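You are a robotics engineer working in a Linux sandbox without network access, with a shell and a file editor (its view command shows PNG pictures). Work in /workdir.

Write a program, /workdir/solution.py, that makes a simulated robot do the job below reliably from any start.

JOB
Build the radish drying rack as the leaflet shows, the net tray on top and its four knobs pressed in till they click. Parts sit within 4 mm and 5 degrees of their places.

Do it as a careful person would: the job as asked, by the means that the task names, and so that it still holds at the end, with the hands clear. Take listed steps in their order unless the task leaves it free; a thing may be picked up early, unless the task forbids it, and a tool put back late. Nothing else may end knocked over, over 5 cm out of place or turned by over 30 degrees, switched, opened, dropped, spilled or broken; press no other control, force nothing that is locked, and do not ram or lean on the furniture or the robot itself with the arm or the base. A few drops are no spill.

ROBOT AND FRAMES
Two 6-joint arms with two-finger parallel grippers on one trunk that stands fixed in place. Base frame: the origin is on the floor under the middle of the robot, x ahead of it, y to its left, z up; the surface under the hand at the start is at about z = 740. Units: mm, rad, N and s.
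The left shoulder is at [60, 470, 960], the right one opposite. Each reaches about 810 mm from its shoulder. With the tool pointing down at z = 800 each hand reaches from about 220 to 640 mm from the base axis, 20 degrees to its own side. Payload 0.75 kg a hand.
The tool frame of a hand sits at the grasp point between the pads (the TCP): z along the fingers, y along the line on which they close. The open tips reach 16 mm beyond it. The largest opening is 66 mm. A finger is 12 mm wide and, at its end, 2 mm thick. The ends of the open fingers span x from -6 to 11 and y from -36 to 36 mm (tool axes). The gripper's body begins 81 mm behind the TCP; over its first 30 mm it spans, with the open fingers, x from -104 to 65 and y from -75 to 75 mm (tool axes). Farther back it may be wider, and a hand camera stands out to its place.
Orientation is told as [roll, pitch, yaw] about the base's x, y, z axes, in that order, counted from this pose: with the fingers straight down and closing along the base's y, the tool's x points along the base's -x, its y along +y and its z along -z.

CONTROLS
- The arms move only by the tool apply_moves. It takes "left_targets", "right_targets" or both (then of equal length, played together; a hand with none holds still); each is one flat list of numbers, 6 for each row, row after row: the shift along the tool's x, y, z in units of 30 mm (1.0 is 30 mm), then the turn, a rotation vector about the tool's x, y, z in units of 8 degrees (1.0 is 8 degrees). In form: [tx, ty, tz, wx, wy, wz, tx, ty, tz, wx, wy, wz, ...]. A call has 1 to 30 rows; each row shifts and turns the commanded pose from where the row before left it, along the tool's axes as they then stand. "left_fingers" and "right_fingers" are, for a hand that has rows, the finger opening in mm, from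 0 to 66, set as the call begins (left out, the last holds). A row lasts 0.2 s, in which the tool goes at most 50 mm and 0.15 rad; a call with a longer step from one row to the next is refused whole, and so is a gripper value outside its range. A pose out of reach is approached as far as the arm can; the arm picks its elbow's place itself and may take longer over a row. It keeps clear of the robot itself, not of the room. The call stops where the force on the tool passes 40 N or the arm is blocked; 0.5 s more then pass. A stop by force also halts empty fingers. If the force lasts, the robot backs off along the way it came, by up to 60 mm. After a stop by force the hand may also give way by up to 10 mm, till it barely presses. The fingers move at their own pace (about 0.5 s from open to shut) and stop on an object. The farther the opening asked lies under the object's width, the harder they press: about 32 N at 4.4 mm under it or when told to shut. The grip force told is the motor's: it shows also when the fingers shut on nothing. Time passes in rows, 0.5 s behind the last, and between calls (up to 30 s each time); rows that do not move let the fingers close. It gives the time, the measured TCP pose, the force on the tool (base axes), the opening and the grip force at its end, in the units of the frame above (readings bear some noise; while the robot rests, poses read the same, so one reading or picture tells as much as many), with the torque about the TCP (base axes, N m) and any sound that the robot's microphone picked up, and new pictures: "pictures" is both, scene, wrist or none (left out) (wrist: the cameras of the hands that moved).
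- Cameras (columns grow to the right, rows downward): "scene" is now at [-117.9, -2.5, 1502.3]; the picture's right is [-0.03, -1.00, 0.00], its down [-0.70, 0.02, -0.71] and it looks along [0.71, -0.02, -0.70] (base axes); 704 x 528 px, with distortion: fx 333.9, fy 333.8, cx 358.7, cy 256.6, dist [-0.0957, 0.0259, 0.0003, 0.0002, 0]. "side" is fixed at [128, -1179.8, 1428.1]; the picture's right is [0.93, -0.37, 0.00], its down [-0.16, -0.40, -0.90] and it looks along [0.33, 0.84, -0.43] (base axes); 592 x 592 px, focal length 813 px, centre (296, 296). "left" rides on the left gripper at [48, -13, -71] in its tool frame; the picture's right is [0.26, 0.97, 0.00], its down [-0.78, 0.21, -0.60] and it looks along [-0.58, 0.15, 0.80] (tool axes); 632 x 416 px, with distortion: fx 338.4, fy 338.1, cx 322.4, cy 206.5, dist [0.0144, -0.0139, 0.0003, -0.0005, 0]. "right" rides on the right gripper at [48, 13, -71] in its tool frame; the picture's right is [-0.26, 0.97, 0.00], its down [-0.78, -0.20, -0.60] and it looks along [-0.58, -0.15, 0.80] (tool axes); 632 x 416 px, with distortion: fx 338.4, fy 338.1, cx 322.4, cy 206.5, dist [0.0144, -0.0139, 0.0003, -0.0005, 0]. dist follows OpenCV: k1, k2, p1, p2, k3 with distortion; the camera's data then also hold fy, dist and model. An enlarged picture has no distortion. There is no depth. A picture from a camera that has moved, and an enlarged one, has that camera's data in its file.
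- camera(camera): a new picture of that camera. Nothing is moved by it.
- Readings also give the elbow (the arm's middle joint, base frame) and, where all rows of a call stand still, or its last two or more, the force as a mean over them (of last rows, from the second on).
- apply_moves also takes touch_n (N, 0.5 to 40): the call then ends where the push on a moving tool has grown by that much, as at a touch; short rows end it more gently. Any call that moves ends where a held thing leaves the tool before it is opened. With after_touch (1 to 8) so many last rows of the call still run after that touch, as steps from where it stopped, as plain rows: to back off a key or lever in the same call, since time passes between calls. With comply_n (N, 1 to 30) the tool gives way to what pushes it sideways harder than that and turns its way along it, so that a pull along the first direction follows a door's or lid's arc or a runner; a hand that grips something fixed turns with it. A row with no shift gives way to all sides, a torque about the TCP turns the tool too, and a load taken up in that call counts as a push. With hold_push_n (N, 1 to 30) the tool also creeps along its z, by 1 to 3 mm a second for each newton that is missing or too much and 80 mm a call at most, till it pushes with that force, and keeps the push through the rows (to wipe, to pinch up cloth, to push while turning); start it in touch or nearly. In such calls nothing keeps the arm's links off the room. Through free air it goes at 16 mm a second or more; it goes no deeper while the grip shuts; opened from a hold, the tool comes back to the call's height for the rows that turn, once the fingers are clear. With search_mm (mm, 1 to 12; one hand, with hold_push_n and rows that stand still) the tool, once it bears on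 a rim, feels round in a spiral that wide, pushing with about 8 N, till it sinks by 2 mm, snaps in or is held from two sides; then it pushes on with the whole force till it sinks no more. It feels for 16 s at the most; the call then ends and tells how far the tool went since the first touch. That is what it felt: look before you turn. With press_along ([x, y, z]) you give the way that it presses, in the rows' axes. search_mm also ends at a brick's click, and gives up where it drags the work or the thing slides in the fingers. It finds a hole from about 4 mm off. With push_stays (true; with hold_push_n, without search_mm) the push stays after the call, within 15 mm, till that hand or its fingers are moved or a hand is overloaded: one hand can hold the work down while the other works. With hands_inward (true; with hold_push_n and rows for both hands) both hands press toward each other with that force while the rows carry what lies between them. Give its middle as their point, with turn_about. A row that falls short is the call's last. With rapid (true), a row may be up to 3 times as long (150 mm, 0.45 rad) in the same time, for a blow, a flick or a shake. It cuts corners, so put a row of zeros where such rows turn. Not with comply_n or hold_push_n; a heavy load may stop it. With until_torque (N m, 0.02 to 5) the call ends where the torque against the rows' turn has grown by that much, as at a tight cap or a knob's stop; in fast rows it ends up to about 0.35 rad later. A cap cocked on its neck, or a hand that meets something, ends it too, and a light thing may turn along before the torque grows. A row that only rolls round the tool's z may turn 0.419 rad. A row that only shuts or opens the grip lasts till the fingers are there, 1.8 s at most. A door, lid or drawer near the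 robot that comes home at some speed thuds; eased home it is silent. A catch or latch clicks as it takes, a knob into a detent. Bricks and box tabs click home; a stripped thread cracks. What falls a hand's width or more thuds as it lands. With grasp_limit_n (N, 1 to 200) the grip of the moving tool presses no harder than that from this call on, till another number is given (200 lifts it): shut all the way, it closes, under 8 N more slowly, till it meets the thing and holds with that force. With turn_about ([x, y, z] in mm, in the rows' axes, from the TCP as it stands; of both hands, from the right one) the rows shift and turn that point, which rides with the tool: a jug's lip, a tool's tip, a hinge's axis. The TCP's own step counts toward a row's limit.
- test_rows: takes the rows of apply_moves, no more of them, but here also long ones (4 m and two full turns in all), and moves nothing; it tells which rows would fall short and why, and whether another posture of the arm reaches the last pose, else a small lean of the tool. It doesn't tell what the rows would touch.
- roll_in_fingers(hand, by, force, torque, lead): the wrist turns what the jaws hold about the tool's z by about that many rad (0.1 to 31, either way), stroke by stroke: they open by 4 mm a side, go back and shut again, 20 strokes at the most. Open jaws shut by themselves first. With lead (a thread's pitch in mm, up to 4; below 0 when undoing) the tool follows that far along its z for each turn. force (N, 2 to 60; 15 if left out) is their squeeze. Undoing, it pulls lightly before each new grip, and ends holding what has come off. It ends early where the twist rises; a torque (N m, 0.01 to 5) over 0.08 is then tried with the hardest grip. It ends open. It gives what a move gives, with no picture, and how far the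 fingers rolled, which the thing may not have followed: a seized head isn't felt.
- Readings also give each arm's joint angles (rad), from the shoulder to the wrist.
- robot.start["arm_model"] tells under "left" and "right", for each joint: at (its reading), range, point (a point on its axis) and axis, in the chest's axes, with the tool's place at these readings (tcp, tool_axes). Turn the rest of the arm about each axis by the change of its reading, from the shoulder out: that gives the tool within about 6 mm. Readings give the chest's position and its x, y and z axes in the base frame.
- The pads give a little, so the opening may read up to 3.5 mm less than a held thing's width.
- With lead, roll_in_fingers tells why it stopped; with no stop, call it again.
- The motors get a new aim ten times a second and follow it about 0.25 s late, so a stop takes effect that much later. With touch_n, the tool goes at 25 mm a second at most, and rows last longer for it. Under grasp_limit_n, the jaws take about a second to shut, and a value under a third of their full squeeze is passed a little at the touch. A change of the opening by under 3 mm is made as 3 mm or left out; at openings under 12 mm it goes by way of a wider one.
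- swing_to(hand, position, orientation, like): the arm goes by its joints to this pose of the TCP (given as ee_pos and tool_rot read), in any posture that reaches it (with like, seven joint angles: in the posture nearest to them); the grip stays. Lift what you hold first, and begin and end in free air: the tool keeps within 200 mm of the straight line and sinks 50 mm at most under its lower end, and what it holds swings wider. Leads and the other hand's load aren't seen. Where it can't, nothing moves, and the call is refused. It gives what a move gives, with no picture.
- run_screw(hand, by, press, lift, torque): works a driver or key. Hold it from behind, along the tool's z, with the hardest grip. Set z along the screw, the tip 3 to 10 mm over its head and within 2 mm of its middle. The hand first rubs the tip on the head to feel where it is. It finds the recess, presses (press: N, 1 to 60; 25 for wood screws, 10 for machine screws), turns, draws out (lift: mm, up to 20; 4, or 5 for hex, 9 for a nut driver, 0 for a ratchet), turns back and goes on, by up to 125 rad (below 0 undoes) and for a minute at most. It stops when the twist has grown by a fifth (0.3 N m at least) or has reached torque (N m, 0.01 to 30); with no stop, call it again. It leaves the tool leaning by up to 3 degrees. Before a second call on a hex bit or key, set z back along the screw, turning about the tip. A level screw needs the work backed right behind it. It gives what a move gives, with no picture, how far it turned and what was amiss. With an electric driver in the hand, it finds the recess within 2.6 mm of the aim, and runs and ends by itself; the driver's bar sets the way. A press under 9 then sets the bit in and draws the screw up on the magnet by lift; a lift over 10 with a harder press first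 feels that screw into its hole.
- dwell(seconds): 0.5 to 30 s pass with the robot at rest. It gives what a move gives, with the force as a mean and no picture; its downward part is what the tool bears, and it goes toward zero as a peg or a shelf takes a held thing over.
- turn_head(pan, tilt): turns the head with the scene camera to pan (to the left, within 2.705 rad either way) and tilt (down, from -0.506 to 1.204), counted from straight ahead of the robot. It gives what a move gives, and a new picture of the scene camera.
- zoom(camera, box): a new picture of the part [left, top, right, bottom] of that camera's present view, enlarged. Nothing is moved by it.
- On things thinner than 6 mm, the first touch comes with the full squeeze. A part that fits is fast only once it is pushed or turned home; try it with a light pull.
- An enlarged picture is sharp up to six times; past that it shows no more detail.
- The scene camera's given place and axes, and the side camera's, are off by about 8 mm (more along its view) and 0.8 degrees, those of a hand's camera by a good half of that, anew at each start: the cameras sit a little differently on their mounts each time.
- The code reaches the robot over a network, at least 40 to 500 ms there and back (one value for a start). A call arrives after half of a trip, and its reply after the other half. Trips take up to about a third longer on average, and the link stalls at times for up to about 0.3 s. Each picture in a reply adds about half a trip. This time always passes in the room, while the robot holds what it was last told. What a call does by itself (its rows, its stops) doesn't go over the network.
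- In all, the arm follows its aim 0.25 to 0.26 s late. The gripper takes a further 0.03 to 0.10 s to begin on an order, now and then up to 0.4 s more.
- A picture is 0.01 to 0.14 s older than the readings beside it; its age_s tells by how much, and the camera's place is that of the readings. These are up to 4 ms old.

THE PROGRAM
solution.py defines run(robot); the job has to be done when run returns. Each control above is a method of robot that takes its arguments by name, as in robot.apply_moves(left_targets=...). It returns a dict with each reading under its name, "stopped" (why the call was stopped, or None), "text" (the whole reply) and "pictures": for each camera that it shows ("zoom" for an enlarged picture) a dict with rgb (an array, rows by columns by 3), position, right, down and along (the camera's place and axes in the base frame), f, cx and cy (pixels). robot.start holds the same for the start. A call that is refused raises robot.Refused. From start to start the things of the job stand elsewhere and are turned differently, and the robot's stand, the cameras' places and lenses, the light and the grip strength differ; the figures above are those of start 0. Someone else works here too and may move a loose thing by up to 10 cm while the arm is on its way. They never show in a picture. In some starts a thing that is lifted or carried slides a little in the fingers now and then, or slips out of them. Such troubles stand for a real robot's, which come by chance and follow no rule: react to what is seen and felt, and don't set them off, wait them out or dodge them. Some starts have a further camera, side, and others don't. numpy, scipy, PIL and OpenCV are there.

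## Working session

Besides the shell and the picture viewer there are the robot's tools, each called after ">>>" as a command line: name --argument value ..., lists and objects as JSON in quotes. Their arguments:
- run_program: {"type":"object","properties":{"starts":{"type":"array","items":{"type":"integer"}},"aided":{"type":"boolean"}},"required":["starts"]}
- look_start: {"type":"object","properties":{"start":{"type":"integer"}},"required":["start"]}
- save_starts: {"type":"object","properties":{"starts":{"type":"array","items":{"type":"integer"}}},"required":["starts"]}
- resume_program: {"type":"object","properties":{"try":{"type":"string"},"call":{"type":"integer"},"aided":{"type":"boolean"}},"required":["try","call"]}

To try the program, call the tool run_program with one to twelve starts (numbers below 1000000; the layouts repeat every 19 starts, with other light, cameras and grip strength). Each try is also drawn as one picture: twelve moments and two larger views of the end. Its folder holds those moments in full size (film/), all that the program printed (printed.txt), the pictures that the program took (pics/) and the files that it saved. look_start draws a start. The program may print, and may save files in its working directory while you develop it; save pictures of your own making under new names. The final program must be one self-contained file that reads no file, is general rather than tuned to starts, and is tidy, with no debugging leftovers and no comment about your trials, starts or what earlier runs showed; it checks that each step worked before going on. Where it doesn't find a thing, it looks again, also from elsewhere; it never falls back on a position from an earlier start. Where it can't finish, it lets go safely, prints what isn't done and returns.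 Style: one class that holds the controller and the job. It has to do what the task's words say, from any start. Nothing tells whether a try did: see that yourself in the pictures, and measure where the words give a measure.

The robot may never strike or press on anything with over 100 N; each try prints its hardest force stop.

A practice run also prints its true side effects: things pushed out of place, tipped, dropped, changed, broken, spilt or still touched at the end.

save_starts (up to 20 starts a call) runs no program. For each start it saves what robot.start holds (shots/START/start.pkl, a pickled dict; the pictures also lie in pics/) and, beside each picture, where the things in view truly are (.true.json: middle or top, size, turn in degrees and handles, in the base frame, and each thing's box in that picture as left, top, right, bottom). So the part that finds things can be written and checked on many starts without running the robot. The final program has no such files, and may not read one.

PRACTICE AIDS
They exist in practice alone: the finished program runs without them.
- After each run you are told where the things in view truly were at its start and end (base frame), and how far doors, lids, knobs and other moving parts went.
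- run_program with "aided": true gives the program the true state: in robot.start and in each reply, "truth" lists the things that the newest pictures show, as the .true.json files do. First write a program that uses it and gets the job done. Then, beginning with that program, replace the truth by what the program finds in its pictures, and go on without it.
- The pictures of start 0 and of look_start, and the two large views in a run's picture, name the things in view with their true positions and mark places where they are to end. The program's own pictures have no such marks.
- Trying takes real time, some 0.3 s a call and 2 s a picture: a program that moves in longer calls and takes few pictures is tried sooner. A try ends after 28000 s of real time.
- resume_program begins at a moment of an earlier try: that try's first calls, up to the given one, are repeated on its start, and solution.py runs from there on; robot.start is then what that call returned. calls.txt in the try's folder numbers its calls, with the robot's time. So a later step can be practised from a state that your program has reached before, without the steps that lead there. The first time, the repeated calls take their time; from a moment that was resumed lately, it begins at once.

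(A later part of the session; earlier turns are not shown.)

```bash
cd /workdir; sed -n 520,740p src/h_job.py
```

```text
        options = [(0.0, base.T)] + [(1.5, T) for T in SITES]
        options = [(cost + site_cost(self.arms, T, around), T) for cost, T in options]
        ways = {tray.kind: takings(self.arms, tray, self.points(tray, *knobs)) for tray in trays}
        points, best = self.points(*knobs, *trays), (np.inf, None)
        for cost, T in sorted(options, key=lambda option: option[0]):
            if cost >= best[0]:
                break
            track = sweep(base.T, T, 20)
            cost += sum(knob_cost for knob in knobs if in_the_way(track, skins([knob]), 12))
            if cost >= best[0] or in_the_way(track, around, 8):
                continue
            for more in building_costs(self.arms, T, {k: ways[k] for k in TRAYS[T is base.T:]}, points):
                cost += max(0, more - 3)
                if cost >= best[0]:
                    break
            else:
                best = (cost, T)
        if best[1] is None:
            raise RuntimeError("there is no room for the rack")
        return best[1]

    def free_spots(self, thing, later):
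        """Spots on the table for a thing: in reach, in view and clear of the present and the later things."""
        others, eye = [other for other in self.things + later if other is not thing], place_of(self.lens)
        spots = PLAN[::5, ::5][~grown(~self.table, 50)[::5, ::5]]
        room = KDTree(obstacles(others, self.fence)[:, :2]).query(spots)[0]
        spots = np.c_[spots, np.full(len(spots), TABLE_Z)]
        seen = cast(others, eye, unit(spots + 10 * UP - eye))[3] < 0
        reach = np.min([np.linalg.norm((spots - arm.shoulder)[:, :2], axis=1) for arm in self.arms], axis=0)
        order = np.abs(reach - 400) / 100 + 100 / (room + 1) + np.linalg.norm(spots - place_of(thing), axis=1) / 400
        spots = [spots[k] for k in np.argsort(order) if room[k] > 45 and seen[k] and reach[k] < 620]
        while spots:
            yield spots[0]
            spots = [spot for spot in spots if np.linalg.norm(spot - spots[0]) > 90]

    def lay_aside(self, thing, goals, later, cost):
        """Lays a post or knob where it can be taken to a goal at less than this cost, among the later things."""
        now, then = self.points(thing), obstacles([other for other in later if other is not thing], self.fence)
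        ways = takings(self.arms, thing, now, makeshift=True)
        for T in (T for spot in self.free_spots(thing, later) for T in resting_poses(thing.kind, spot)):
            plan = best_move(ways, T, now)
            onward = takings(self.arms, part(thing.kind, T), then) if plan.cost < np.inf else []
            if any(best_move(onward, goal, then).cost < cost for goal in goals):
                self.move(plan, None, T)
                return True
        return False

    def put_back(self, arm):
        """Leaves a hand's load out of the way: a post in a board, a tray where it was, or else on a free spot."""
        thing, points = arm.held, self.points(arm.held)
        spots, posts = list(self.free_spots(thing, [])), skins(of_kind(self.things, "post"))
        poses = [T for spot in spots for T in resting_poses(thing.kind, spot)]
        poses += [set_down(thing.kind, pose(spot) @ spin @ pose(turn=world(thing)[:3, :3]))
                  for spot in spots for spin in SPINS[::3]]
        if thing.kind in TRAYS:
            poses = [T for T in [thing.origin] + poses if gap_around(T, points) > 3]
        options = [(None, T) for T in poses]
        if thing.kind == "post" and self.setbacks <= PATIENCE:
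            options[:0] = [(board, pose(hole)) for board in of_kind(self.things, "board") for hole in HOLES
                           if np.linalg.norm(posts - carry(world(board), hole), axis=1).min() > 20]
        for seat, goal in options:
            if best_leaving(arm, thing.kind, thing.T, world(frame(goal, seat)), points)[0] < np.inf:
                return self.leave(arm, seat, goal)
        raise RuntimeError(f"there is no place to put the {thing.kind} down")

    def clear_site(self):
        """Lays aside one knob or stray post that the rack would cover, hide or put out of reach; tells if it did."""
        base, eye = of_kind(self.things, TRAYS[0])[0], place_of(self.lens)
        track = [part(TRAYS[0], T) for T in sweep(base.T, self.site, 40)[1:-1]]
        for thing in list(self.awkward):
            built = rack(self.site, len(TRAYS) - (thing.kind == "post"))
            later = built + track + of_kind(self.things, "board", "knob")
            goals = [world(built[-1]) @ pose(corner) for corner in CORNERS]
            points = obstacles([other for other in later if other is not thing], self.fence)
            hidden = cast(built, eye, unit(place_of(thing) - eye)[None])[3][0] >= 0
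            ways = [] if hidden else takings(self.arms, thing, points)
            if any(best_move(ways, goal, points).cost < FAIR_COST + 1 for goal in goals):
                self.awkward.remove(thing)
            elif self.lay_aside(thing, goals, later, FAIR_COST):
                return True
        return False

    def set_base(self, base):
        """Slides the drip tray to where the rack can be built; at full reach it is too heavy to lift."""
        self.site = self.choose_site(base, np.inf)
        if self.site is base.T:
            return
        points = self.points(base)
        plan = best_slide(takings(self.arms, base, points), self.site, points)
        if plan.cost == np.inf:
            raise RuntimeError("the drip tray cannot be brought to its place")
        arm, self.surveyed = plan.arm, False
        self.make_way(arm)
        self.seize(arm, base, plan.hold)
        try:
            track = [T @ inverse(base.T) for T in sweep(world(base), self.site, 7)]
            self.drive(arm, [self.reach(arm, shifted(T, 3 * UP)) for T in track])
            self.settle(arm, TCP, track[-1][:3, 3], 1.5, 2)
        finally:
            self.release(arm, None, pose((*place_of(base)[:2], TABLE_Z), about_z(bearing(world(base)[:, 0]))))

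    def delay(self, thing, shoulder):
        """Orders posts or knobs: stray ones first, then those that bar the way, then the nearest; missed ones last."""
        place = place_of(thing)
        barring = any(np.linalg.norm(place_of(other) - place) < 130 for other in self.awkward)
        misses = sum(np.linalg.norm(other - place) < 15 for other in self.missed)
        return np.linalg.norm(place - shoulder) + 1000 * (thing.parent is not None) - 150 * barring + 800 * misses

    def fill_corner(self, tray, corners):
        """Puts a post or knob into one of these corners of a tray, or lays one ready for that."""
        kind, options = fastener(tray), []
        for corner in corners:
            goal = pose(corner + KNOB_PROUD * (kind == "knob") * UP)
            shoulder = self.arms[not any(corner is left for left in ordered_corners(tray)[:2])].shoulder
            for thing in sorted(self.loose(kind), key=lambda t: self.delay(t, shoulder)):
                plan = self.plan(thing, world(tray) @ goal)
                if plan.cost < FAIR_COST:
                    return self.move(plan, tray, goal)
                options.append((plan, goal))
        if not options:
            raise RuntimeError(f"a {kind} is not to be found")
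        plan, goal = min(options, key=lambda option: option[0].cost)
        for thing in self.loose(kind) if plan.cost > FAIR_COST + 3 else []:
            if self.lay_aside(thing, [world(tray) @ pose(c) for c in corners], self.things, min(plan.cost - 2, 2 * FAIR_COST)):
                return
        self.move(plan, tray, goal)

    def stack(self, below):
        """Sets the next tray on the four posts."""
        tray = self.loose(TRAYS[TRAYS.index(below.kind) + 1])[0]
        self.move(self.plan(tray, world(below) @ pose(TIER * UP)), below, pose(TIER * UP))
        self.surveyed &= tray.parent is None

    def fasten(self, tray, seats):
        """Presses the next knob that stands in the top tray; tells whether one was waiting."""
        self.clicked &= {k for k, knob in enumerate(seats) if knob}
        for k, knob in enumerate(seats):
            if knob and k not in self.clicked:
                self.press(knob)
                self.clicked.add(k)
                self.surveyed &= len(self.clicked) < len(seats)
                return True
        return False

    def advance(self):
        """Does the next thing that the leaflet asks for; tells whether anything was left to do."""
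        if not self.calibrated:
            self.calibrate()
        if not self.surveyed:
            self.survey()
        base = of_kind(self.things, TRAYS[0])[0]
        built, top = family(self.things, base), top_tray(self.things, base)
        tier, corners = TRAYS.index(top.kind), ordered_corners(top)
        seats = [standing_in(built, top, corner) for corner in corners]
        empty = [corner for corner, thing in zip(corners, seats) if not thing]
        if len(built) == 1 and (self.site is None or not same_stand(self.site, world(base))):
            self.site = self.choose_site(base, 0.3)
        settled = len(built) > 1 or same_stand(self.site, world(base))
        self.site = world(base) if settled else self.site
        self.step = min(1 + 2 * tier + (not empty), len(STEPS) - 1) if settled else 0
        due = STEPS[self.step][1]
        for arm in self.arms:
            if arm.held:
                if arm.held.kind != due or not empty and due == "knob" or self.setbacks > 2:
                    self.put_back(arm)
                    return True
                break
        else:
            if self.fasten(top, seats) if due == "knob" else self.clear_site():
                return True
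        if not settled:
            self.set_base(base)
        elif empty:
            self.fill_corner(top, empty)
            self.surveyed &= len(empty) > 1 or due == "knob"
        elif due in TRAYS:
            self.stack(top)
        else:
            return False
        return True

    def get_clear(self):
        """Opens the empty hands and takes the arms away."""
        for arm in self.arms:
            if not arm.held and arm.width < 27:
                self.set_fingers(arm, 40)
        self.park(*self.arms)

    def work(self):
        """Builds the rack; after each trouble it looks at everything again."""
        trouble = "it takes too many steps"
        for _ in range(70):
            try:
                if self.setbacks and not self.surveyed:
                    self.get_clear()
                if not self.advance():
                    print("The rack is built and its four knobs have clicked.")
                    return
            except (RuntimeError, self.robot.Refused) as error:
                self.surveyed, self.setbacks = False, self.setbacks + 1
                if self.setbacks > PATIENCE:
                    trouble = error
                    break
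        for arm in self.arms * 2:
            with contextlib.suppress(RuntimeError, self.robot.Refused):
                if arm.held:
                    self.put_back(arm)
        with contextlib.suppress(RuntimeError, self.robot.Refused):
            self.get_clear()
        print(f"Not done: {', '.join(name for name, _ in STEPS[self.step:])} ({trouble}).")


def run(robot):
    RackBuilder(robot).work()
```

```bash
cd /workdir; cat src/0_head.py src/a_geometry.py src/b_shapes.py
```

```text
"""Builds the radish drying rack: drip tray, posts, slatted tray, posts, net tray, knobs.

The parts are found by fitting their shapes to the edges in the pictures. Lengths are in mm,
angles in rad unless a name or a note says degrees.
"""

import contextlib
import itertools
from types import SimpleNamespace

import cv2
import numpy as np
from scipy.optimize import least_squares
from scipy.spatial import ConvexHull, KDTree
from scipy.spatial.transform import Rotation

TABLE_Z = 740.0


# ---------------------------------------------------------------- poses

UP = np.array([0.0, 0.0, 1.0])
TOOL_DOWN = np.diag([-1.0, 1.0, -1.0])


def pose(place=(0, 0, 0), turn=None):
    """A 4 x 4 pose from a place and a rotation matrix."""
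    T = np.eye(4)
    T[:3, 3] = place
    if turn is not None:
        T[:3, :3] = turn
    return T


def inverse(T):
    return pose(-T[:3, :3].T @ T[:3, 3], T[:3, :3].T)


def carry(T, points):
    """Points of the frame T, told in the frame that T is told in."""
    return np.asarray(points, float) @ T[:3, :3].T + T[:3, 3]


def rotation(vector):
    return cv2.Rodrigues(np.asarray(vector, float))[0]


def rotation_vector(R):
    return Rotation.from_matrix(R).as_rotvec()


def about_z(angle):
    c, s = np.cos(angle), np.sin(angle)
    return np.array([[c, -s, 0], [s, c, 0], [0, 0, 1]])


def about_y(angle):
    c, s = np.cos(angle), np.sin(angle)
    return np.array([[c, 0, s], [0, 1, 0], [-s, 0, c]])


def twist(step):
    """The pose for a shift and a rotation vector."""
    return pose(step[:3], rotation(step[3:]))


def untwist(T):
    return np.r_[T[:3, 3], rotation_vector(T[:3, :3])]


def shifted(T, by):
    return pose(T[:3, 3] + by, T[:3, :3])


def unit(v):
    return v / np.maximum(np.linalg.norm(v, axis=-1, keepdims=True), 1e-9)


def wrap(angle):
    return (angle + np.pi) % (2 * np.pi) - np.pi


def bearing(v):
    return np.arctan2(v[1], v[0])


def angle_between(a, b):
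    """In degrees."""
    return np.degrees(np.arccos(np.clip(unit(a) @ unit(b), -1, 1)))


def spread(shift, turn):
    """Six standard deviations from millimetres and degrees (one number or three each)."""
    return np.r_[np.ones(3) * shift, np.radians(np.ones(3) * turn)] + 1e-6


def frame(T, parent=None, shape=None, **more):
    """A node of the scene, equal only to itself: a pose in its parent's frame, and perhaps a shape."""
    return SimpleNamespace(identity=object(), T=T, parent=parent, shape=shape, **more)


def world(node):
    return node.T if node.parent is None else world(node.parent) @ node.T


def lineage(node):
    return [] if node is None else [node] + lineage(node.parent)


def family(nodes, elder):
    """Of these nodes, the elder and all that it bears."""
    return [node for node in nodes if elder in lineage(node)]


def place_of(node):
    return world(node)[:3, 3]


def attach(node, parent):
    """Hangs a node on another parent without moving it."""
    T = world(node)
    node.parent, node.T = parent, T if parent is None else inverse(world(parent)) @ T


# ---------------------------------------------------------------- shapes

TABLE, BAMBOO, BROWN, BOARD, HOLE, METAL, NET, RED, DARK, ROOM = range(10)
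COLOURS = np.array([(95, 118, 135), (175, 140, 85), (135, 90, 60), (88, 60, 48), (42, 24, 14),
                    (160, 160, 158), (55, 115, 70), (155, 40, 35), (36, 36, 36), (165, 162, 152)], float)


def lathe(profile, x=0.0, y=0.0):
    """Bands of a turned solid; the profile's (radius, z, material) run upward along its outside."""
    return [(x, y, r0, z0, r1, z1, m) for (r0, z0, m), (r1, z1, _) in zip(profile, profile[1:])]


def hull(corners, material):
    """A convex solid: its face planes, its edges and its material."""
    corners = np.array(corners, float)
    solid = ConvexHull(corners)
    planes, edges = solid.equations, []
    for face, neighbours in enumerate(solid.neighbors):
        for k, other in enumerate(neighbours):
            if other > face and planes[face, :3] @ planes[other, :3] < 0.99:
                edges.append(corners[np.delete(solid.simplices[face], k)])
    return np.unique(planes.round(6), axis=0), np.array(edges), material


def block(xs, ys, zs, material):
    return hull(list(itertools.product(xs, ys, zs)), material)


def shape(bands=(), hulls=(), hidden=(), fine=()):
    """A shape of turned bands and convex solids; hidden solids give no edges, fine ones only from near by."""
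    bands = np.array(bands, float).reshape(-1, 7)
    rings = np.unique(np.r_[bands[:, :4], bands[:, [0, 1, 4, 5]]], axis=0)
    rings = rings[rings[:, 2] > 0]
    solids = [*hulls, *hidden, *fine]
    rim = np.c_[rings[:, 2], rings[:, 2], 0 * rings[:, 2]]
    extent = np.concatenate([rings[:, [0, 1, 3]] - rim, rings[:, [0, 1, 3]] + rim]
                            + [edges.reshape(-1, 3) for _, edges, _ in solids])
    lines, details = (np.concatenate([np.zeros((0, 2, 3))] + [solid[1] for solid in some]) for some in (hulls, fine))
    return SimpleNamespace(bands=bands, rings=rings, lines=lines, details=details, solids=solids,
                           low=extent.min(0), high=extent.max(0))


def cast_shape(form, origin, rays):
    """Distance, material and normal where unit rays from origin first meet a shape."""
    count = len(rays)
    reach, material, normal = np.full(count, np.inf), np.zeros(count, int), np.zeros((count, 3))
    every = np.arange(count)

    def take(t, m, n):
        nearer = t < reach
        reach[nearer], material[nearer], normal[nearer] = t[nearer], m[nearer], n[nearer]

    if len(form.bands):
        x, y, r0, z0, r1, z1, kind = form.bands.T
        ox, oy, oz = origin[0] - x, origin[1] - y, origin[2] - z0
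        dx, dy, dz = rays[:, :1], rays[:, 1:2], rays[:, 2:]
        flat = z0 == z1
        slope = (r1 - r0) / np.where(flat, 1, z1 - z0)
        radius = r0 + slope * oz
        a = dx * dx + dy * dy - (slope * dz) ** 2
        b = ox * dx + oy * dy - radius * slope * dz
        root = np.sqrt(b * b - a * (ox * ox + oy * oy - radius ** 2))
        t = np.where(flat, -oz / dz, (-b - np.sign(z1 - z0) * root) / a)
        px, py = ox + t * dx, oy + t * dy
        r = np.hypot(px, py)
        share = np.where(flat, (r - r0) / (r1 - r0), (oz + t * dz) / (z1 - z0))
        t = np.where((t > 0) & (share >= 0) & (share <= 1), t, np.inf)
        k = t.argmin(1)
        out = (z1 - z0)[k] / r[every, k]
        take(t[every, k], kind[k].astype(int),
             unit(np.c_[px[every, k] * out, py[every, k] * out, (r0 - r1)[k]]))
    for planes, _, kind in form.solids:
        rate = rays @ planes[:, :3].T
        t = -(planes[:, :3] @ origin + planes[:, 3]) / rate
        entries = np.where(rate < 0, t, -np.inf)
        k = entries.argmax(1)
        entry = entries[every, k]
        hit = (entry > 0) & (entry < np.where(rate > 0, t, np.inf).min(1))
        take(np.where(hit, entry, np.inf), np.full(count, kind), planes[k, :3])
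    return reach, material, normal


def cast(things, origin, rays):
    """As cast_shape for a whole scene on the table; also tells which thing is met (-1: none)."""
    with np.errstate(all="ignore"):
        reach = np.where(rays[:, 2] < 0, (TABLE_Z - 3 - origin[2]) / rays[:, 2], 1e6)
        material, normal = np.full(len(rays), TABLE), np.tile(UP, (len(rays), 1))
        owner = np.full(len(rays), -1)
        for number, thing in enumerate(things):
            T, form = world(thing), thing.shape
            start, local = carry(inverse(T), origin), rays @ T[:3, :3]
            a, b = (form.low - 0.1 - start) / local, (form.high + 0.1 - start) / local
            near = np.flatnonzero(np.maximum(np.minimum(a, b).max(1), 0) < np.maximum(a, b).min(1))
            if len(near):
                t, m, n = cast_shape(form, start, local[near])
                nearer = t < np.where(owner[near] < 0, np.inf, reach[near])
                k = near[nearer]
                reach[k], material[k], owner[k] = t[nearer], m[nearer], number
                normal[k] = n[nearer] @ T[:3, :3].T
    return reach, material, normal, owner


def outline(form, eye, pitch):
    """Points and tangents along a shape's edges and silhouettes, pitch radians apart for the eye."""
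    x, y, r0, z0, r1, z1, _ = form.bands[form.bands[:, 3] < form.bands[:, 5]].T
    ex, ey = eye[0] - x, eye[1] - y
    cosine = (r0 + (r1 - r0) / (z1 - z0) * (eye[2] - z0)) / np.maximum(np.hypot(ex, ey), 1e-6)
    lines = [form.lines, form.details] if np.linalg.norm(eye) < 350 else [form.lines]
    for side in (1, -1):
        phi = np.arctan2(ey, ex) + side * np.arccos(np.clip(cosine, -1, 1))
        ends = [np.c_[x + r * np.cos(phi), y + r * np.sin(phi), z] for r, z in ((r0, z0), (r1, z1))]
        lines.append(np.stack(ends, 1)[np.abs(cosine) < 1])
    points, tangents = [np.zeros((0, 3))], [np.zeros((0, 3))]
    for a, b in np.concatenate(lines):
        count = int(round(np.linalg.norm(b - a) / (pitch * np.linalg.norm((a + b) / 2 - eye))))
        points.append(a + np.outer((np.arange(count) + 0.5) / max(count, 1), b - a))
        tangents.append(np.tile(unit(b - a), (count, 1)))
    for x, y, r, z in form.rings:
        count = max(6, int(3 * np.pi * r / (pitch * np.linalg.norm(eye - (x, y, z)))))
        phi = (np.arange(count) + 0.3) * 2 * np.pi / count
        points.append(np.c_[x + r * np.cos(phi), y + r * np.sin(phi), np.full(count, z)])
        tangents.append(np.c_[-np.sin(phi), np.cos(phi), np.zeros(count)])
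    return np.concatenate(points), np.concatenate(tangents)
```

```bash
cd /workdir; cat src/c_vision.py src/d_parts.py
```

```text
# ---------------------------------------------------------------- pictures

TINT = np.array([[1 / 6, 1 / 6, 1 / 6], [1, -1, 0], [0, 1, -1]], np.float32)


def tint(rgb):
    """Log brightness and two log colour ratios: steps in these hardly depend on the light."""
    return np.log(np.asarray(rgb, np.float32) + 8) @ TINT.T


def make_view(picture, camera):
    """A picture without distortion, with its lens, taken from the node camera."""
    f, cx, cy = picture["f"], picture["cx"] - 0.5, picture["cy"] - 0.5
    rgb = np.ascontiguousarray(picture["rgb"])
    lens = np.array([[f, 0, cx], [0, f, cy], [0, 0, 1]])
    if picture.get("dist") is not None:
        raw = np.array([[f, 0, cx], [0, picture.get("fy", f), cy], [0, 0, 1]])
        rgb = cv2.undistort(rgb, raw, np.asarray(picture["dist"], float), None, lens)
    rgb = cv2.GaussianBlur(rgb.astype(np.float32), (0, 0), 0.6)
    return SimpleNamespace(rgb=rgb, f=f, centre=np.array([cx, cy]), camera=camera,
                           size=np.array(rgb.shape[1::-1]))


def stitch(tiles):
    """One picture from enlarged pictures of the same camera."""
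    f = max(tile["f"] for tile in tiles)
    spans = [(np.array([(0, 0), tile["rgb"].shape[1::-1]]) - (tile["cx"], tile["cy"])) * f / tile["f"] for tile in tiles]
    low, high = np.min(spans, (0, 1)), np.max(spans, (0, 1))
    size = (high - low).astype(int)
    rgb = np.zeros((size[1], size[0], 3), np.uint8)
    for tile, (corner, _) in zip(tiles, spans):
        scale = f / tile["f"]
        warp = np.c_[scale * np.eye(2), corner - low + (scale - 1) / 2]
        cv2.warpAffine(np.ascontiguousarray(tile["rgb"]), warp, tuple(size), rgb, borderMode=cv2.BORDER_TRANSPARENT)
    return {"rgb": rgb, "f": f, "cx": -low[0], "cy": -low[1]}


def camera_pose(picture):
    axes = np.column_stack([picture["right"], picture["down"], picture["along"]])
    return pose(picture["position"], Rotation.from_matrix(axes).as_matrix())


def project(view, points):
    """Pixels of points in the base frame; what lies behind the camera falls far outside."""
    local = carry(inverse(world(view.camera)), points)
    pixels = view.centre + view.f * local[..., :2] / np.maximum(local[..., 2:], 1e-3)
    return np.where(local[..., 2:] > 5, pixels, -1e4)


def sight_rays(view, pixels):
    local = np.c_[(pixels - view.centre) / view.f, np.ones(len(pixels))]
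    return unit(local @ world(view.camera)[:3, :3].T)


def inside(view, pixels, margin=3):
    return np.all((pixels > margin) & (pixels < view.size - 1 - margin), axis=-1)


def sample(image, pixels):
    """Values of an image at a two-dimensional array of pixels."""
    return cv2.remap(image, pixels.astype(np.float32), None, cv2.INTER_LINEAR,
                     borderMode=cv2.BORDER_REPLICATE)


def visible_edges(view, things, wanted, pitch=6):
    """For each wanted thing, the edge points that should show in a view and the step across each."""
    eye = place_of(view.camera)
    found = []
    for thing in wanted:
        T = world(thing)
        points, tangents = outline(thing.shape, carry(inverse(T), eye), pitch / view.f)
        pixels = project(view, carry(T, points))
        keep = inside(view, pixels)
        if keep.any():
            along = unit(project(view, carry(T, (points + 0.1 * tangents)[keep])) - pixels[keep])
            found.append((thing, points[keep], pixels[keep], along[:, ::-1] * (1, -1),
                          np.linalg.norm(carry(T, points[keep]) - eye, axis=1)))
    if not found:
        return []
    pixels, across, distance = (np.concatenate([f[k] for f in found]) for k in (2, 3, 4))
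    clear = cast(things, eye, sight_rays(view, pixels))[0] > distance - 1.0
    rays = sight_rays(view, np.concatenate([pixels[clear] + k * across[clear] for k in (-1.6, 1.6, -0.4, 0.4)]))
    reach, material, normal, owner = cast(things, eye, rays)
    material[(owner < 0) & (np.abs(eye + reach[:, None] * rays)[:, :2].max(1) > 900)] = ROOM
    looks = tint(COLOURS[material] * (0.62 + 0.38 * normal[:, 2:].clip(0, 1))).reshape(4, -1, 3)
    steps = np.zeros((len(pixels), 3), np.float32)
    step = looks[1] - looks[0]
    alone = np.linalg.norm(looks[3] - looks[2] - step, axis=1) < 0.1 + 0.25 * np.linalg.norm(step, axis=1)
    plain = (material.reshape(4, -1)[0] == BAMBOO) & (material.reshape(4, -1)[1] == BAMBOO)
    steps[clear] = step * (alone & ~plain)[:, None]
    groups, first = [], 0
    for thing, points, _, normals, _ in found:
        step = steps[first:first + len(points)]
        first += len(points)
        keep = np.linalg.norm(step, axis=1) > 0.16
        trust = np.ones_like(step)  # where the colours differ clearly, brightness counts little
        trust[:, 0] = np.interp(np.linalg.norm(step[:, 1:], axis=1), (0.25, 0.45), (1, 0.2))
        if keep.any():
            groups.append(SimpleNamespace(view=view, thing=thing, points=points[keep], across=normals[keep],
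                                          step=(step * trust)[keep], trust=trust[keep, None]))
    return groups


def edge_pixels(group):
    return project(group.view, carry(world(group.thing), group.points))


def find_edges(group, reach):
    """Looks across each edge for its step, up to reach pixels off; sets where, and how surely."""
    pixels, count = edge_pixels(group), len(group.points)
    offsets = np.arange(-reach - 3, reach + 4)
    along = group.across[:, None, ::-1] * (1, -1)
    line = pixels[:, None] + offsets[:, None] * group.across[:, None]
    profile = sum(sample(group.view.rgb, line + k * along) for k in (-1.5, 0, 1.5)) / 3
    looks, size = tint(profile), np.linalg.norm(group.step, axis=1)[:, None]
    change = group.trust * (looks[:, 4:] + looks[:, 3:-1] - looks[:, 1:-3] - looks[:, :-4]) / 2
    match = np.einsum("nsc,nc->ns", change, group.step) / size
    score = match * (match / np.maximum(np.linalg.norm(change, axis=2), 1e-6)).clip(0) ** 2 / size
    peak = (score[:, 1:-1] >= score[:, :-2]) & (score[:, 1:-1] >= score[:, 2:])
    score = np.minimum(score[:, 1:-1] * peak, 0.7) / 0.7
    best = (score * (1 - 0.5 * np.abs(offsets[3:-3]) / (reach + 1))).argmax(1)
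    every = np.arange(count)
    window = profile[every[:, None], best[:, None] + np.arange(7)]
    slope = np.einsum("nsc,nc->ns", np.diff(window, axis=1), window[:, 5] - window[:, 1])
    slope = (slope - 0.3 * slope[:, 1:5].max(1, keepdims=True)).clip(0) * (0, 1, 1, 1, 1, 0)
    offset = offsets[best + 3] + slope @ (np.arange(6) - 2.5) / np.maximum(slope.sum(1), 1e-6)
    group.found = pixels + offset[:, None] * group.across
    group.weight = np.where(score[every, best] > 0.25, score[every, best], 0) * inside(group.view, group.found)


def edge_motion(group, nodes):
    """How the edge pixels move with a small twist of each node: points x 2 x 6 per node."""
    camera = world(group.view.camera)
    points = carry(world(group.thing), group.points)
    x, y, z = carry(inverse(camera), points).T
    lens = np.stack([np.c_[1 / z, 0 * z, -x / z ** 2], np.c_[0 * z, 1 / z, -y / z ** 2]], 1)
    lens = group.view.f * lens @ camera[:3, :3].T
    motion = np.zeros((len(points), 2, 6 * len(nodes)))
    for k, node in enumerate(nodes):
        sign = (node in lineage(group.thing)) - (node in lineage(group.view.camera))
        if sign:
            T = world(node)
            shift = sign * lens @ T[:3, :3]
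            motion[:, :, 6 * k:6 * k + 3] = shift
            motion[:, :, 6 * k + 3:6 * k + 6] = np.cross(carry(inverse(T), points)[:, None], shift)
    return motion


def edge_gaps(group):
    return np.einsum("nc,nc->n", group.found - edge_pixels(group), group.across)


def likely_steps(groups, nodes, sigma, count=3):
    """Searches the nodes' doubt for the twists that lay the most edges on steps in the pictures."""
    skip = max(1, sum(len(g.points) for g in groups) // 250)
    motion = np.concatenate([edge_motion(g, nodes)[::skip] for g in groups]) * sigma
    _, strength, ways = np.linalg.svd(motion.reshape(-1, len(sigma)), full_matrices=False)
    strength = strength[:3] / np.sqrt(len(motion))
    if strength[0] < 2:
        return [np.zeros(len(sigma))]
    cell = max(2.5, (np.prod(np.maximum(5 * strength, 2.5)) / 6000) ** (1 / 3))
    axes = [np.arange(-int(2.6 * s / cell), int(2.6 * s / cell) + 1) * cell / max(s, 1e-6) for s in strength]
    grid = np.array(list(itertools.product(*axes)))
    grid = grid[np.linalg.norm(grid, axis=1) < 3.0]
    shifts = np.einsum("nck,gk->ngc", motion @ ways[:3].T, grid)
    score, first, blurred = np.zeros(len(grid)), 0, {}
    for g in groups:
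        if id(g.view) not in blurred:
            blurred[id(g.view)] = tint(cv2.GaussianBlur(g.view.rgb, (0, 0), cell / 2.5))
        pixels, step, across = edge_pixels(g)[::skip], g.step[::skip], g.across[::skip, None]
        at = pixels[:, None] + shifts[first:first + len(pixels)]
        first += len(pixels)
        looks = blurred[id(g.view)]
        change = g.trust[::skip] * (sample(looks, at + cell * across) - sample(looks, at - cell * across))
        size = np.linalg.norm(step, axis=1)[:, None]
        match = np.einsum("ngc,nc->ng", change, step) / size
        score += ((match / np.maximum(0.6 * size, np.linalg.norm(change, axis=2))).clip(0) ** 2).sum(0)
    score *= 1 - 0.02 * (grid ** 2).sum(1)
    steps = []
    while len(steps) < count and score.max() > 0:
        best = score.argmax()
        steps.append(grid[best] @ ways[:3] * sigma)
        apart = np.linalg.norm((grid - grid[best]) * strength, axis=1) > 3 * cell
        score = score * apart * (score > 0.75 * score[best])
    return steps or [np.zeros(len(sigma))]


def refine(groups, nodes, priors, sigma, reaches):
    """Draws the nodes' poses onto the edges found, with ever shorter reach."""
    information = np.eye(len(sigma))
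    for reach in reaches:
        for group in groups:
            find_edges(group, reach)
        slopes = np.concatenate([np.einsum("nck,nc->nk", edge_motion(g, nodes), g.across) for g in groups])
        slopes *= sigma
        sure = np.concatenate([g.weight for g in groups])
        gaps = np.concatenate([edge_gaps(g) for g in groups])
        off = np.concatenate([untwist(inverse(prior) @ n.T) for n, prior in zip(nodes, priors)]) / sigma
        step = np.zeros(len(sigma))
        for scale in (0.6, 0.4, 0.3, 0.3):
            weight = sure / (1 + ((gaps - slopes @ step) / (scale * reach)) ** 2) ** 2 / (1 + reach / 2) ** 2
            information = slopes.T @ (weight[:, None] * slopes) + np.eye(len(sigma))
            step = np.linalg.solve(information, slopes.T @ (weight * gaps) - off)
        for k, node in enumerate(nodes):
            node.T = node.T @ twist((step * sigma)[6 * k:6 * k + 6])
    return np.sqrt(np.diag(np.linalg.inv(information))) * sigma


def agreement(groups, things=None, within=1.3):
    """The share of these things' (or all) edge points that lie on edges found, and their number."""
    good = [(g.weight > 0) & (np.abs(edge_gaps(g)) < within) for g in groups if things is None or g.thing in things]
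    good = np.concatenate(good + [np.zeros(0, bool)])
    return (good.mean() if len(good) else 0.0), len(good)


def fit(views, things, free, wanted=None, search=True):
    """Moves the free nodes, pairs of node and spread, till the wanted things lie on the pictures.

    Gives the edges with what was found for them, and the doubt that is left for each node.
    """
    nodes, sigma = [node for node, _ in free], np.concatenate([s for _, s in free])
    priors = [node.T for node in nodes]

    def edges(pitch):
        return [g for v in views for g in visible_edges(v, things, things if wanted is None else wanted, pitch)]

    groups = edges(10)
    if not groups:
        return [], sigma.reshape(-1, 6)
    results = []
    for step in likely_steps(groups, nodes, sigma) if search else [0 * sigma]:
        for k, node in enumerate(nodes):
            node.T = priors[k] @ twist(step[6 * k:6 * k + 6])
        refine(groups, nodes, priors, sigma, (10, 7, 4, 3))
        results.append((agreement(groups)[0], [node.T for node in nodes]))
    for node, T in zip(nodes, max(results, key=lambda result: result[0])[1]):
        node.T = T
    groups = edges(6)
    if not groups:
        return [], sigma.reshape(-1, 6)
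    return groups, refine(groups, nodes, priors, sigma, (5, 3, 2, 2)).reshape(-1, 6)


# ---------------------------------------------------------------- the kit

TRAY_HEIGHT, POST_BODY, PEG = 32.0, 58.0, 12.0
TIER = TRAY_HEIGHT + POST_BODY
WALL_TOP, FLOOR_TOP = 27.1, 7.7
POST_RADIUS, KNOB_RADIUS, KNOB_HEAD = 9.47, 11.65, 19.15
CORNERS = [np.array([x, y, TRAY_HEIGHT]) for x in (-110, 110) for y in (-68, 68)]
HOLES = [np.array([x, 0, 16.0]) for x in range(-120, 121, 48)]
FLOORS = {"drip tray": METAL, "slatted tray": BAMBOO, "net tray": NET}
TRAYS = list(FLOORS)
COUNTS = {"post": 8, "knob": 4, "board": 2} | dict.fromkeys(TRAYS, 1)
WIDTHS = {"post": 2 * POST_RADIUS, "knob": 2 * KNOB_RADIUS} | dict.fromkeys(TRAYS, 8.0)
WEIGHTS = {"post": 0.15, "knob": 0.1} | dict.fromkeys(TRAYS, 2.0)  # N; the table bears the rest of the drip tray
LOWER_PEG = [(0, -11.8, BAMBOO), (4.7, -11.8, BAMBOO), (5.9, -10.6, BAMBOO)]


def tray_shape(floor):
    bush = [(0, 0, BROWN), (13.42, 0, BROWN), (13.42, 31.8, BROWN), (7.7, 31.8, BROWN),
            (6.15, 30.5, HOLE), (6.15, 18.8, HOLE), (0, 18.8, HOLE)]
    walls = [block((-101, 101), (y - 4, y + 4), (4.1, WALL_TOP), BAMBOO) for y in (-68, 68)]
    walls += [block((x - 4, x + 4), (-59, 59), (4.1, WALL_TOP), BAMBOO) for x in (-110, 110)]
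    bands = [band for x, y, _ in CORNERS for band in lathe(bush, x, y)]
    if floor != BAMBOO:
        return shape(bands, walls + [block((-106, 106), (-64, 64), (4, FLOOR_TOP), floor)])
    slats = [block((x - 5.9, x + 5.9), (-64, 64), (4.85, FLOOR_TOP), floor) for x in 17.63 * np.arange(-5, 6)]
    return shape(bands, walls, fine=slats)


def post_shape():
    half = LOWER_PEG + [(5.9, 0, BAMBOO), (POST_RADIUS, 0, BAMBOO)]
    return shape(lathe(half + [(r, POST_BODY - z, m) for r, z, m in half[::-1]]))


def knob_shape():
    head = [(5.9, 0), (10.9, 0), (KNOB_RADIUS, 3.6), (KNOB_RADIUS, 14.15), (9.05, KNOB_HEAD), (0, KNOB_HEAD)]
    return shape(lathe(LOWER_PEG + [(r, z, RED) for r, z in head]))


def board_shape():
    holes = [band for x, _, z in HOLES for band in lathe([(6.43, z + 0.05, HOLE), (0, z + 0.05, HOLE)], x)]
    return shape(holes, [block((-142, 142), (-20, 20), (0, 16), BOARD)])


def skin(form, pitch=7.0):
    """Points spread over a shape's edges and round faces."""
    points = [np.linspace(a, b, int(np.linalg.norm(b - a) / pitch) + 2) for a, b in [*form.lines, *form.details]]
    for x, y, r0, z0, r1, z1, _ in form.bands:
        for r, z in np.linspace((r0, z0), (r1, z1), int(abs(z1 - z0) / pitch) + 2):
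            phi = np.linspace(0, 2 * np.pi, int(r) + 2)
            points.append(np.c_[x + r * np.cos(phi), y + r * np.sin(phi), np.full(len(phi), z)])
    points = np.concatenate(points)
    points = points[np.argsort(-points[:, 2], kind="stable")]
    return points[np.unique(np.round(points / 5), axis=0, return_index=True)[1]]


SHAPES = {kind: tray_shape(floor) for kind, floor in FLOORS.items()}
SHAPES.update({"post": post_shape(), "knob": knob_shape(), "board": board_shape()})
SKINS = {kind: skin(form) for kind, form in SHAPES.items()}
BOXES = {kind: block(*zip(form.low, form.high), DARK) for kind, form in SHAPES.items()}


def part(kind, T, parent=None):
    """A part; trays and boards have their origin underneath, posts and knobs above the lower peg."""
    return frame(T, parent, SHAPES[kind], kind=kind)


def of_kind(things, *kinds):
    return [thing for thing in things if thing.kind in kinds]


def skins(things):
    return np.concatenate([np.zeros((0, 3))] + [carry(world(thing), SKINS[thing.kind]) for thing in things])


def foot(thing):
    """The point of a part that meets its seat first."""
    return np.zeros(3) if thing.kind in TRAYS else -PEG * UP


def fastener(tray):
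    """The kind of part that goes into a tray's corners."""
    return "knob" if tray.kind == TRAYS[-1] else "post"


def rack(T, tiers):
    """The parts of a rack that stands at T and is built up to so many trays, the top one last."""
    things = [part(TRAYS[0], T)]
    for kind in TRAYS[1:tiers]:
        below = things[-1]
        things += [part("post", pose(corner), below) for corner in CORNERS] + [part(kind, pose(TIER * UP), below)]
    return things


def laid(place, heading):
    """The pose of a post or knob that lies with its top toward heading."""
    return pose(place, about_z(heading) @ about_y(np.pi / 2))


def resting_poses(kind, spot):
    """Poses in which a part lies at a spot on the table."""
    if kind in TRAYS:
        return [pose(spot, about_z(turn)) for turn in np.radians((90, 45, 135, 0))]
    return [laid(spot + WIDTHS[kind] / 2 * UP, heading) for heading in np.radians((180, 90, -90, 0))]


def set_down(kind, T):
    """The pose T, raised or lowered till the part touches the table."""
    return shifted(T, (TABLE_Z - carry(T, SKINS[kind])[:, 2].min()) * UP)


def top_tray(things, base):
    return max(of_kind(family(things, base), *TRAYS), key=lambda tray: TRAYS.index(tray.kind))


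def standing_in(things, tray, corner):
    """The post or knob in a tray's corner, or None."""
    return next((t for t in things if t.parent is tray and np.linalg.norm(t.T[:3, 3] - corner) < 10), None)


def in_socket(T, socket):
    """The pose of a post whose top is as at T, and whose lower peg is in a socket."""
    top = carry(T, POST_BODY * UP)
    turn = rotation(np.cross(T[:3, 2], unit(top - carry(socket, -PEG / 2 * UP))))
    return pose(top, turn) @ shifted(T, -top)


def is_lying(thing):
    return abs(world(thing)[2, 2]) < 0.7


def leeway(thing, shift, turn):
    """The spread of a thing that may have shifted and turned on what it rests on."""
    return spread((0, shift, shift), (4 * turn, 0, 0)) if is_lying(thing) else spread((shift, shift, 0), (0, 0, turn))
```

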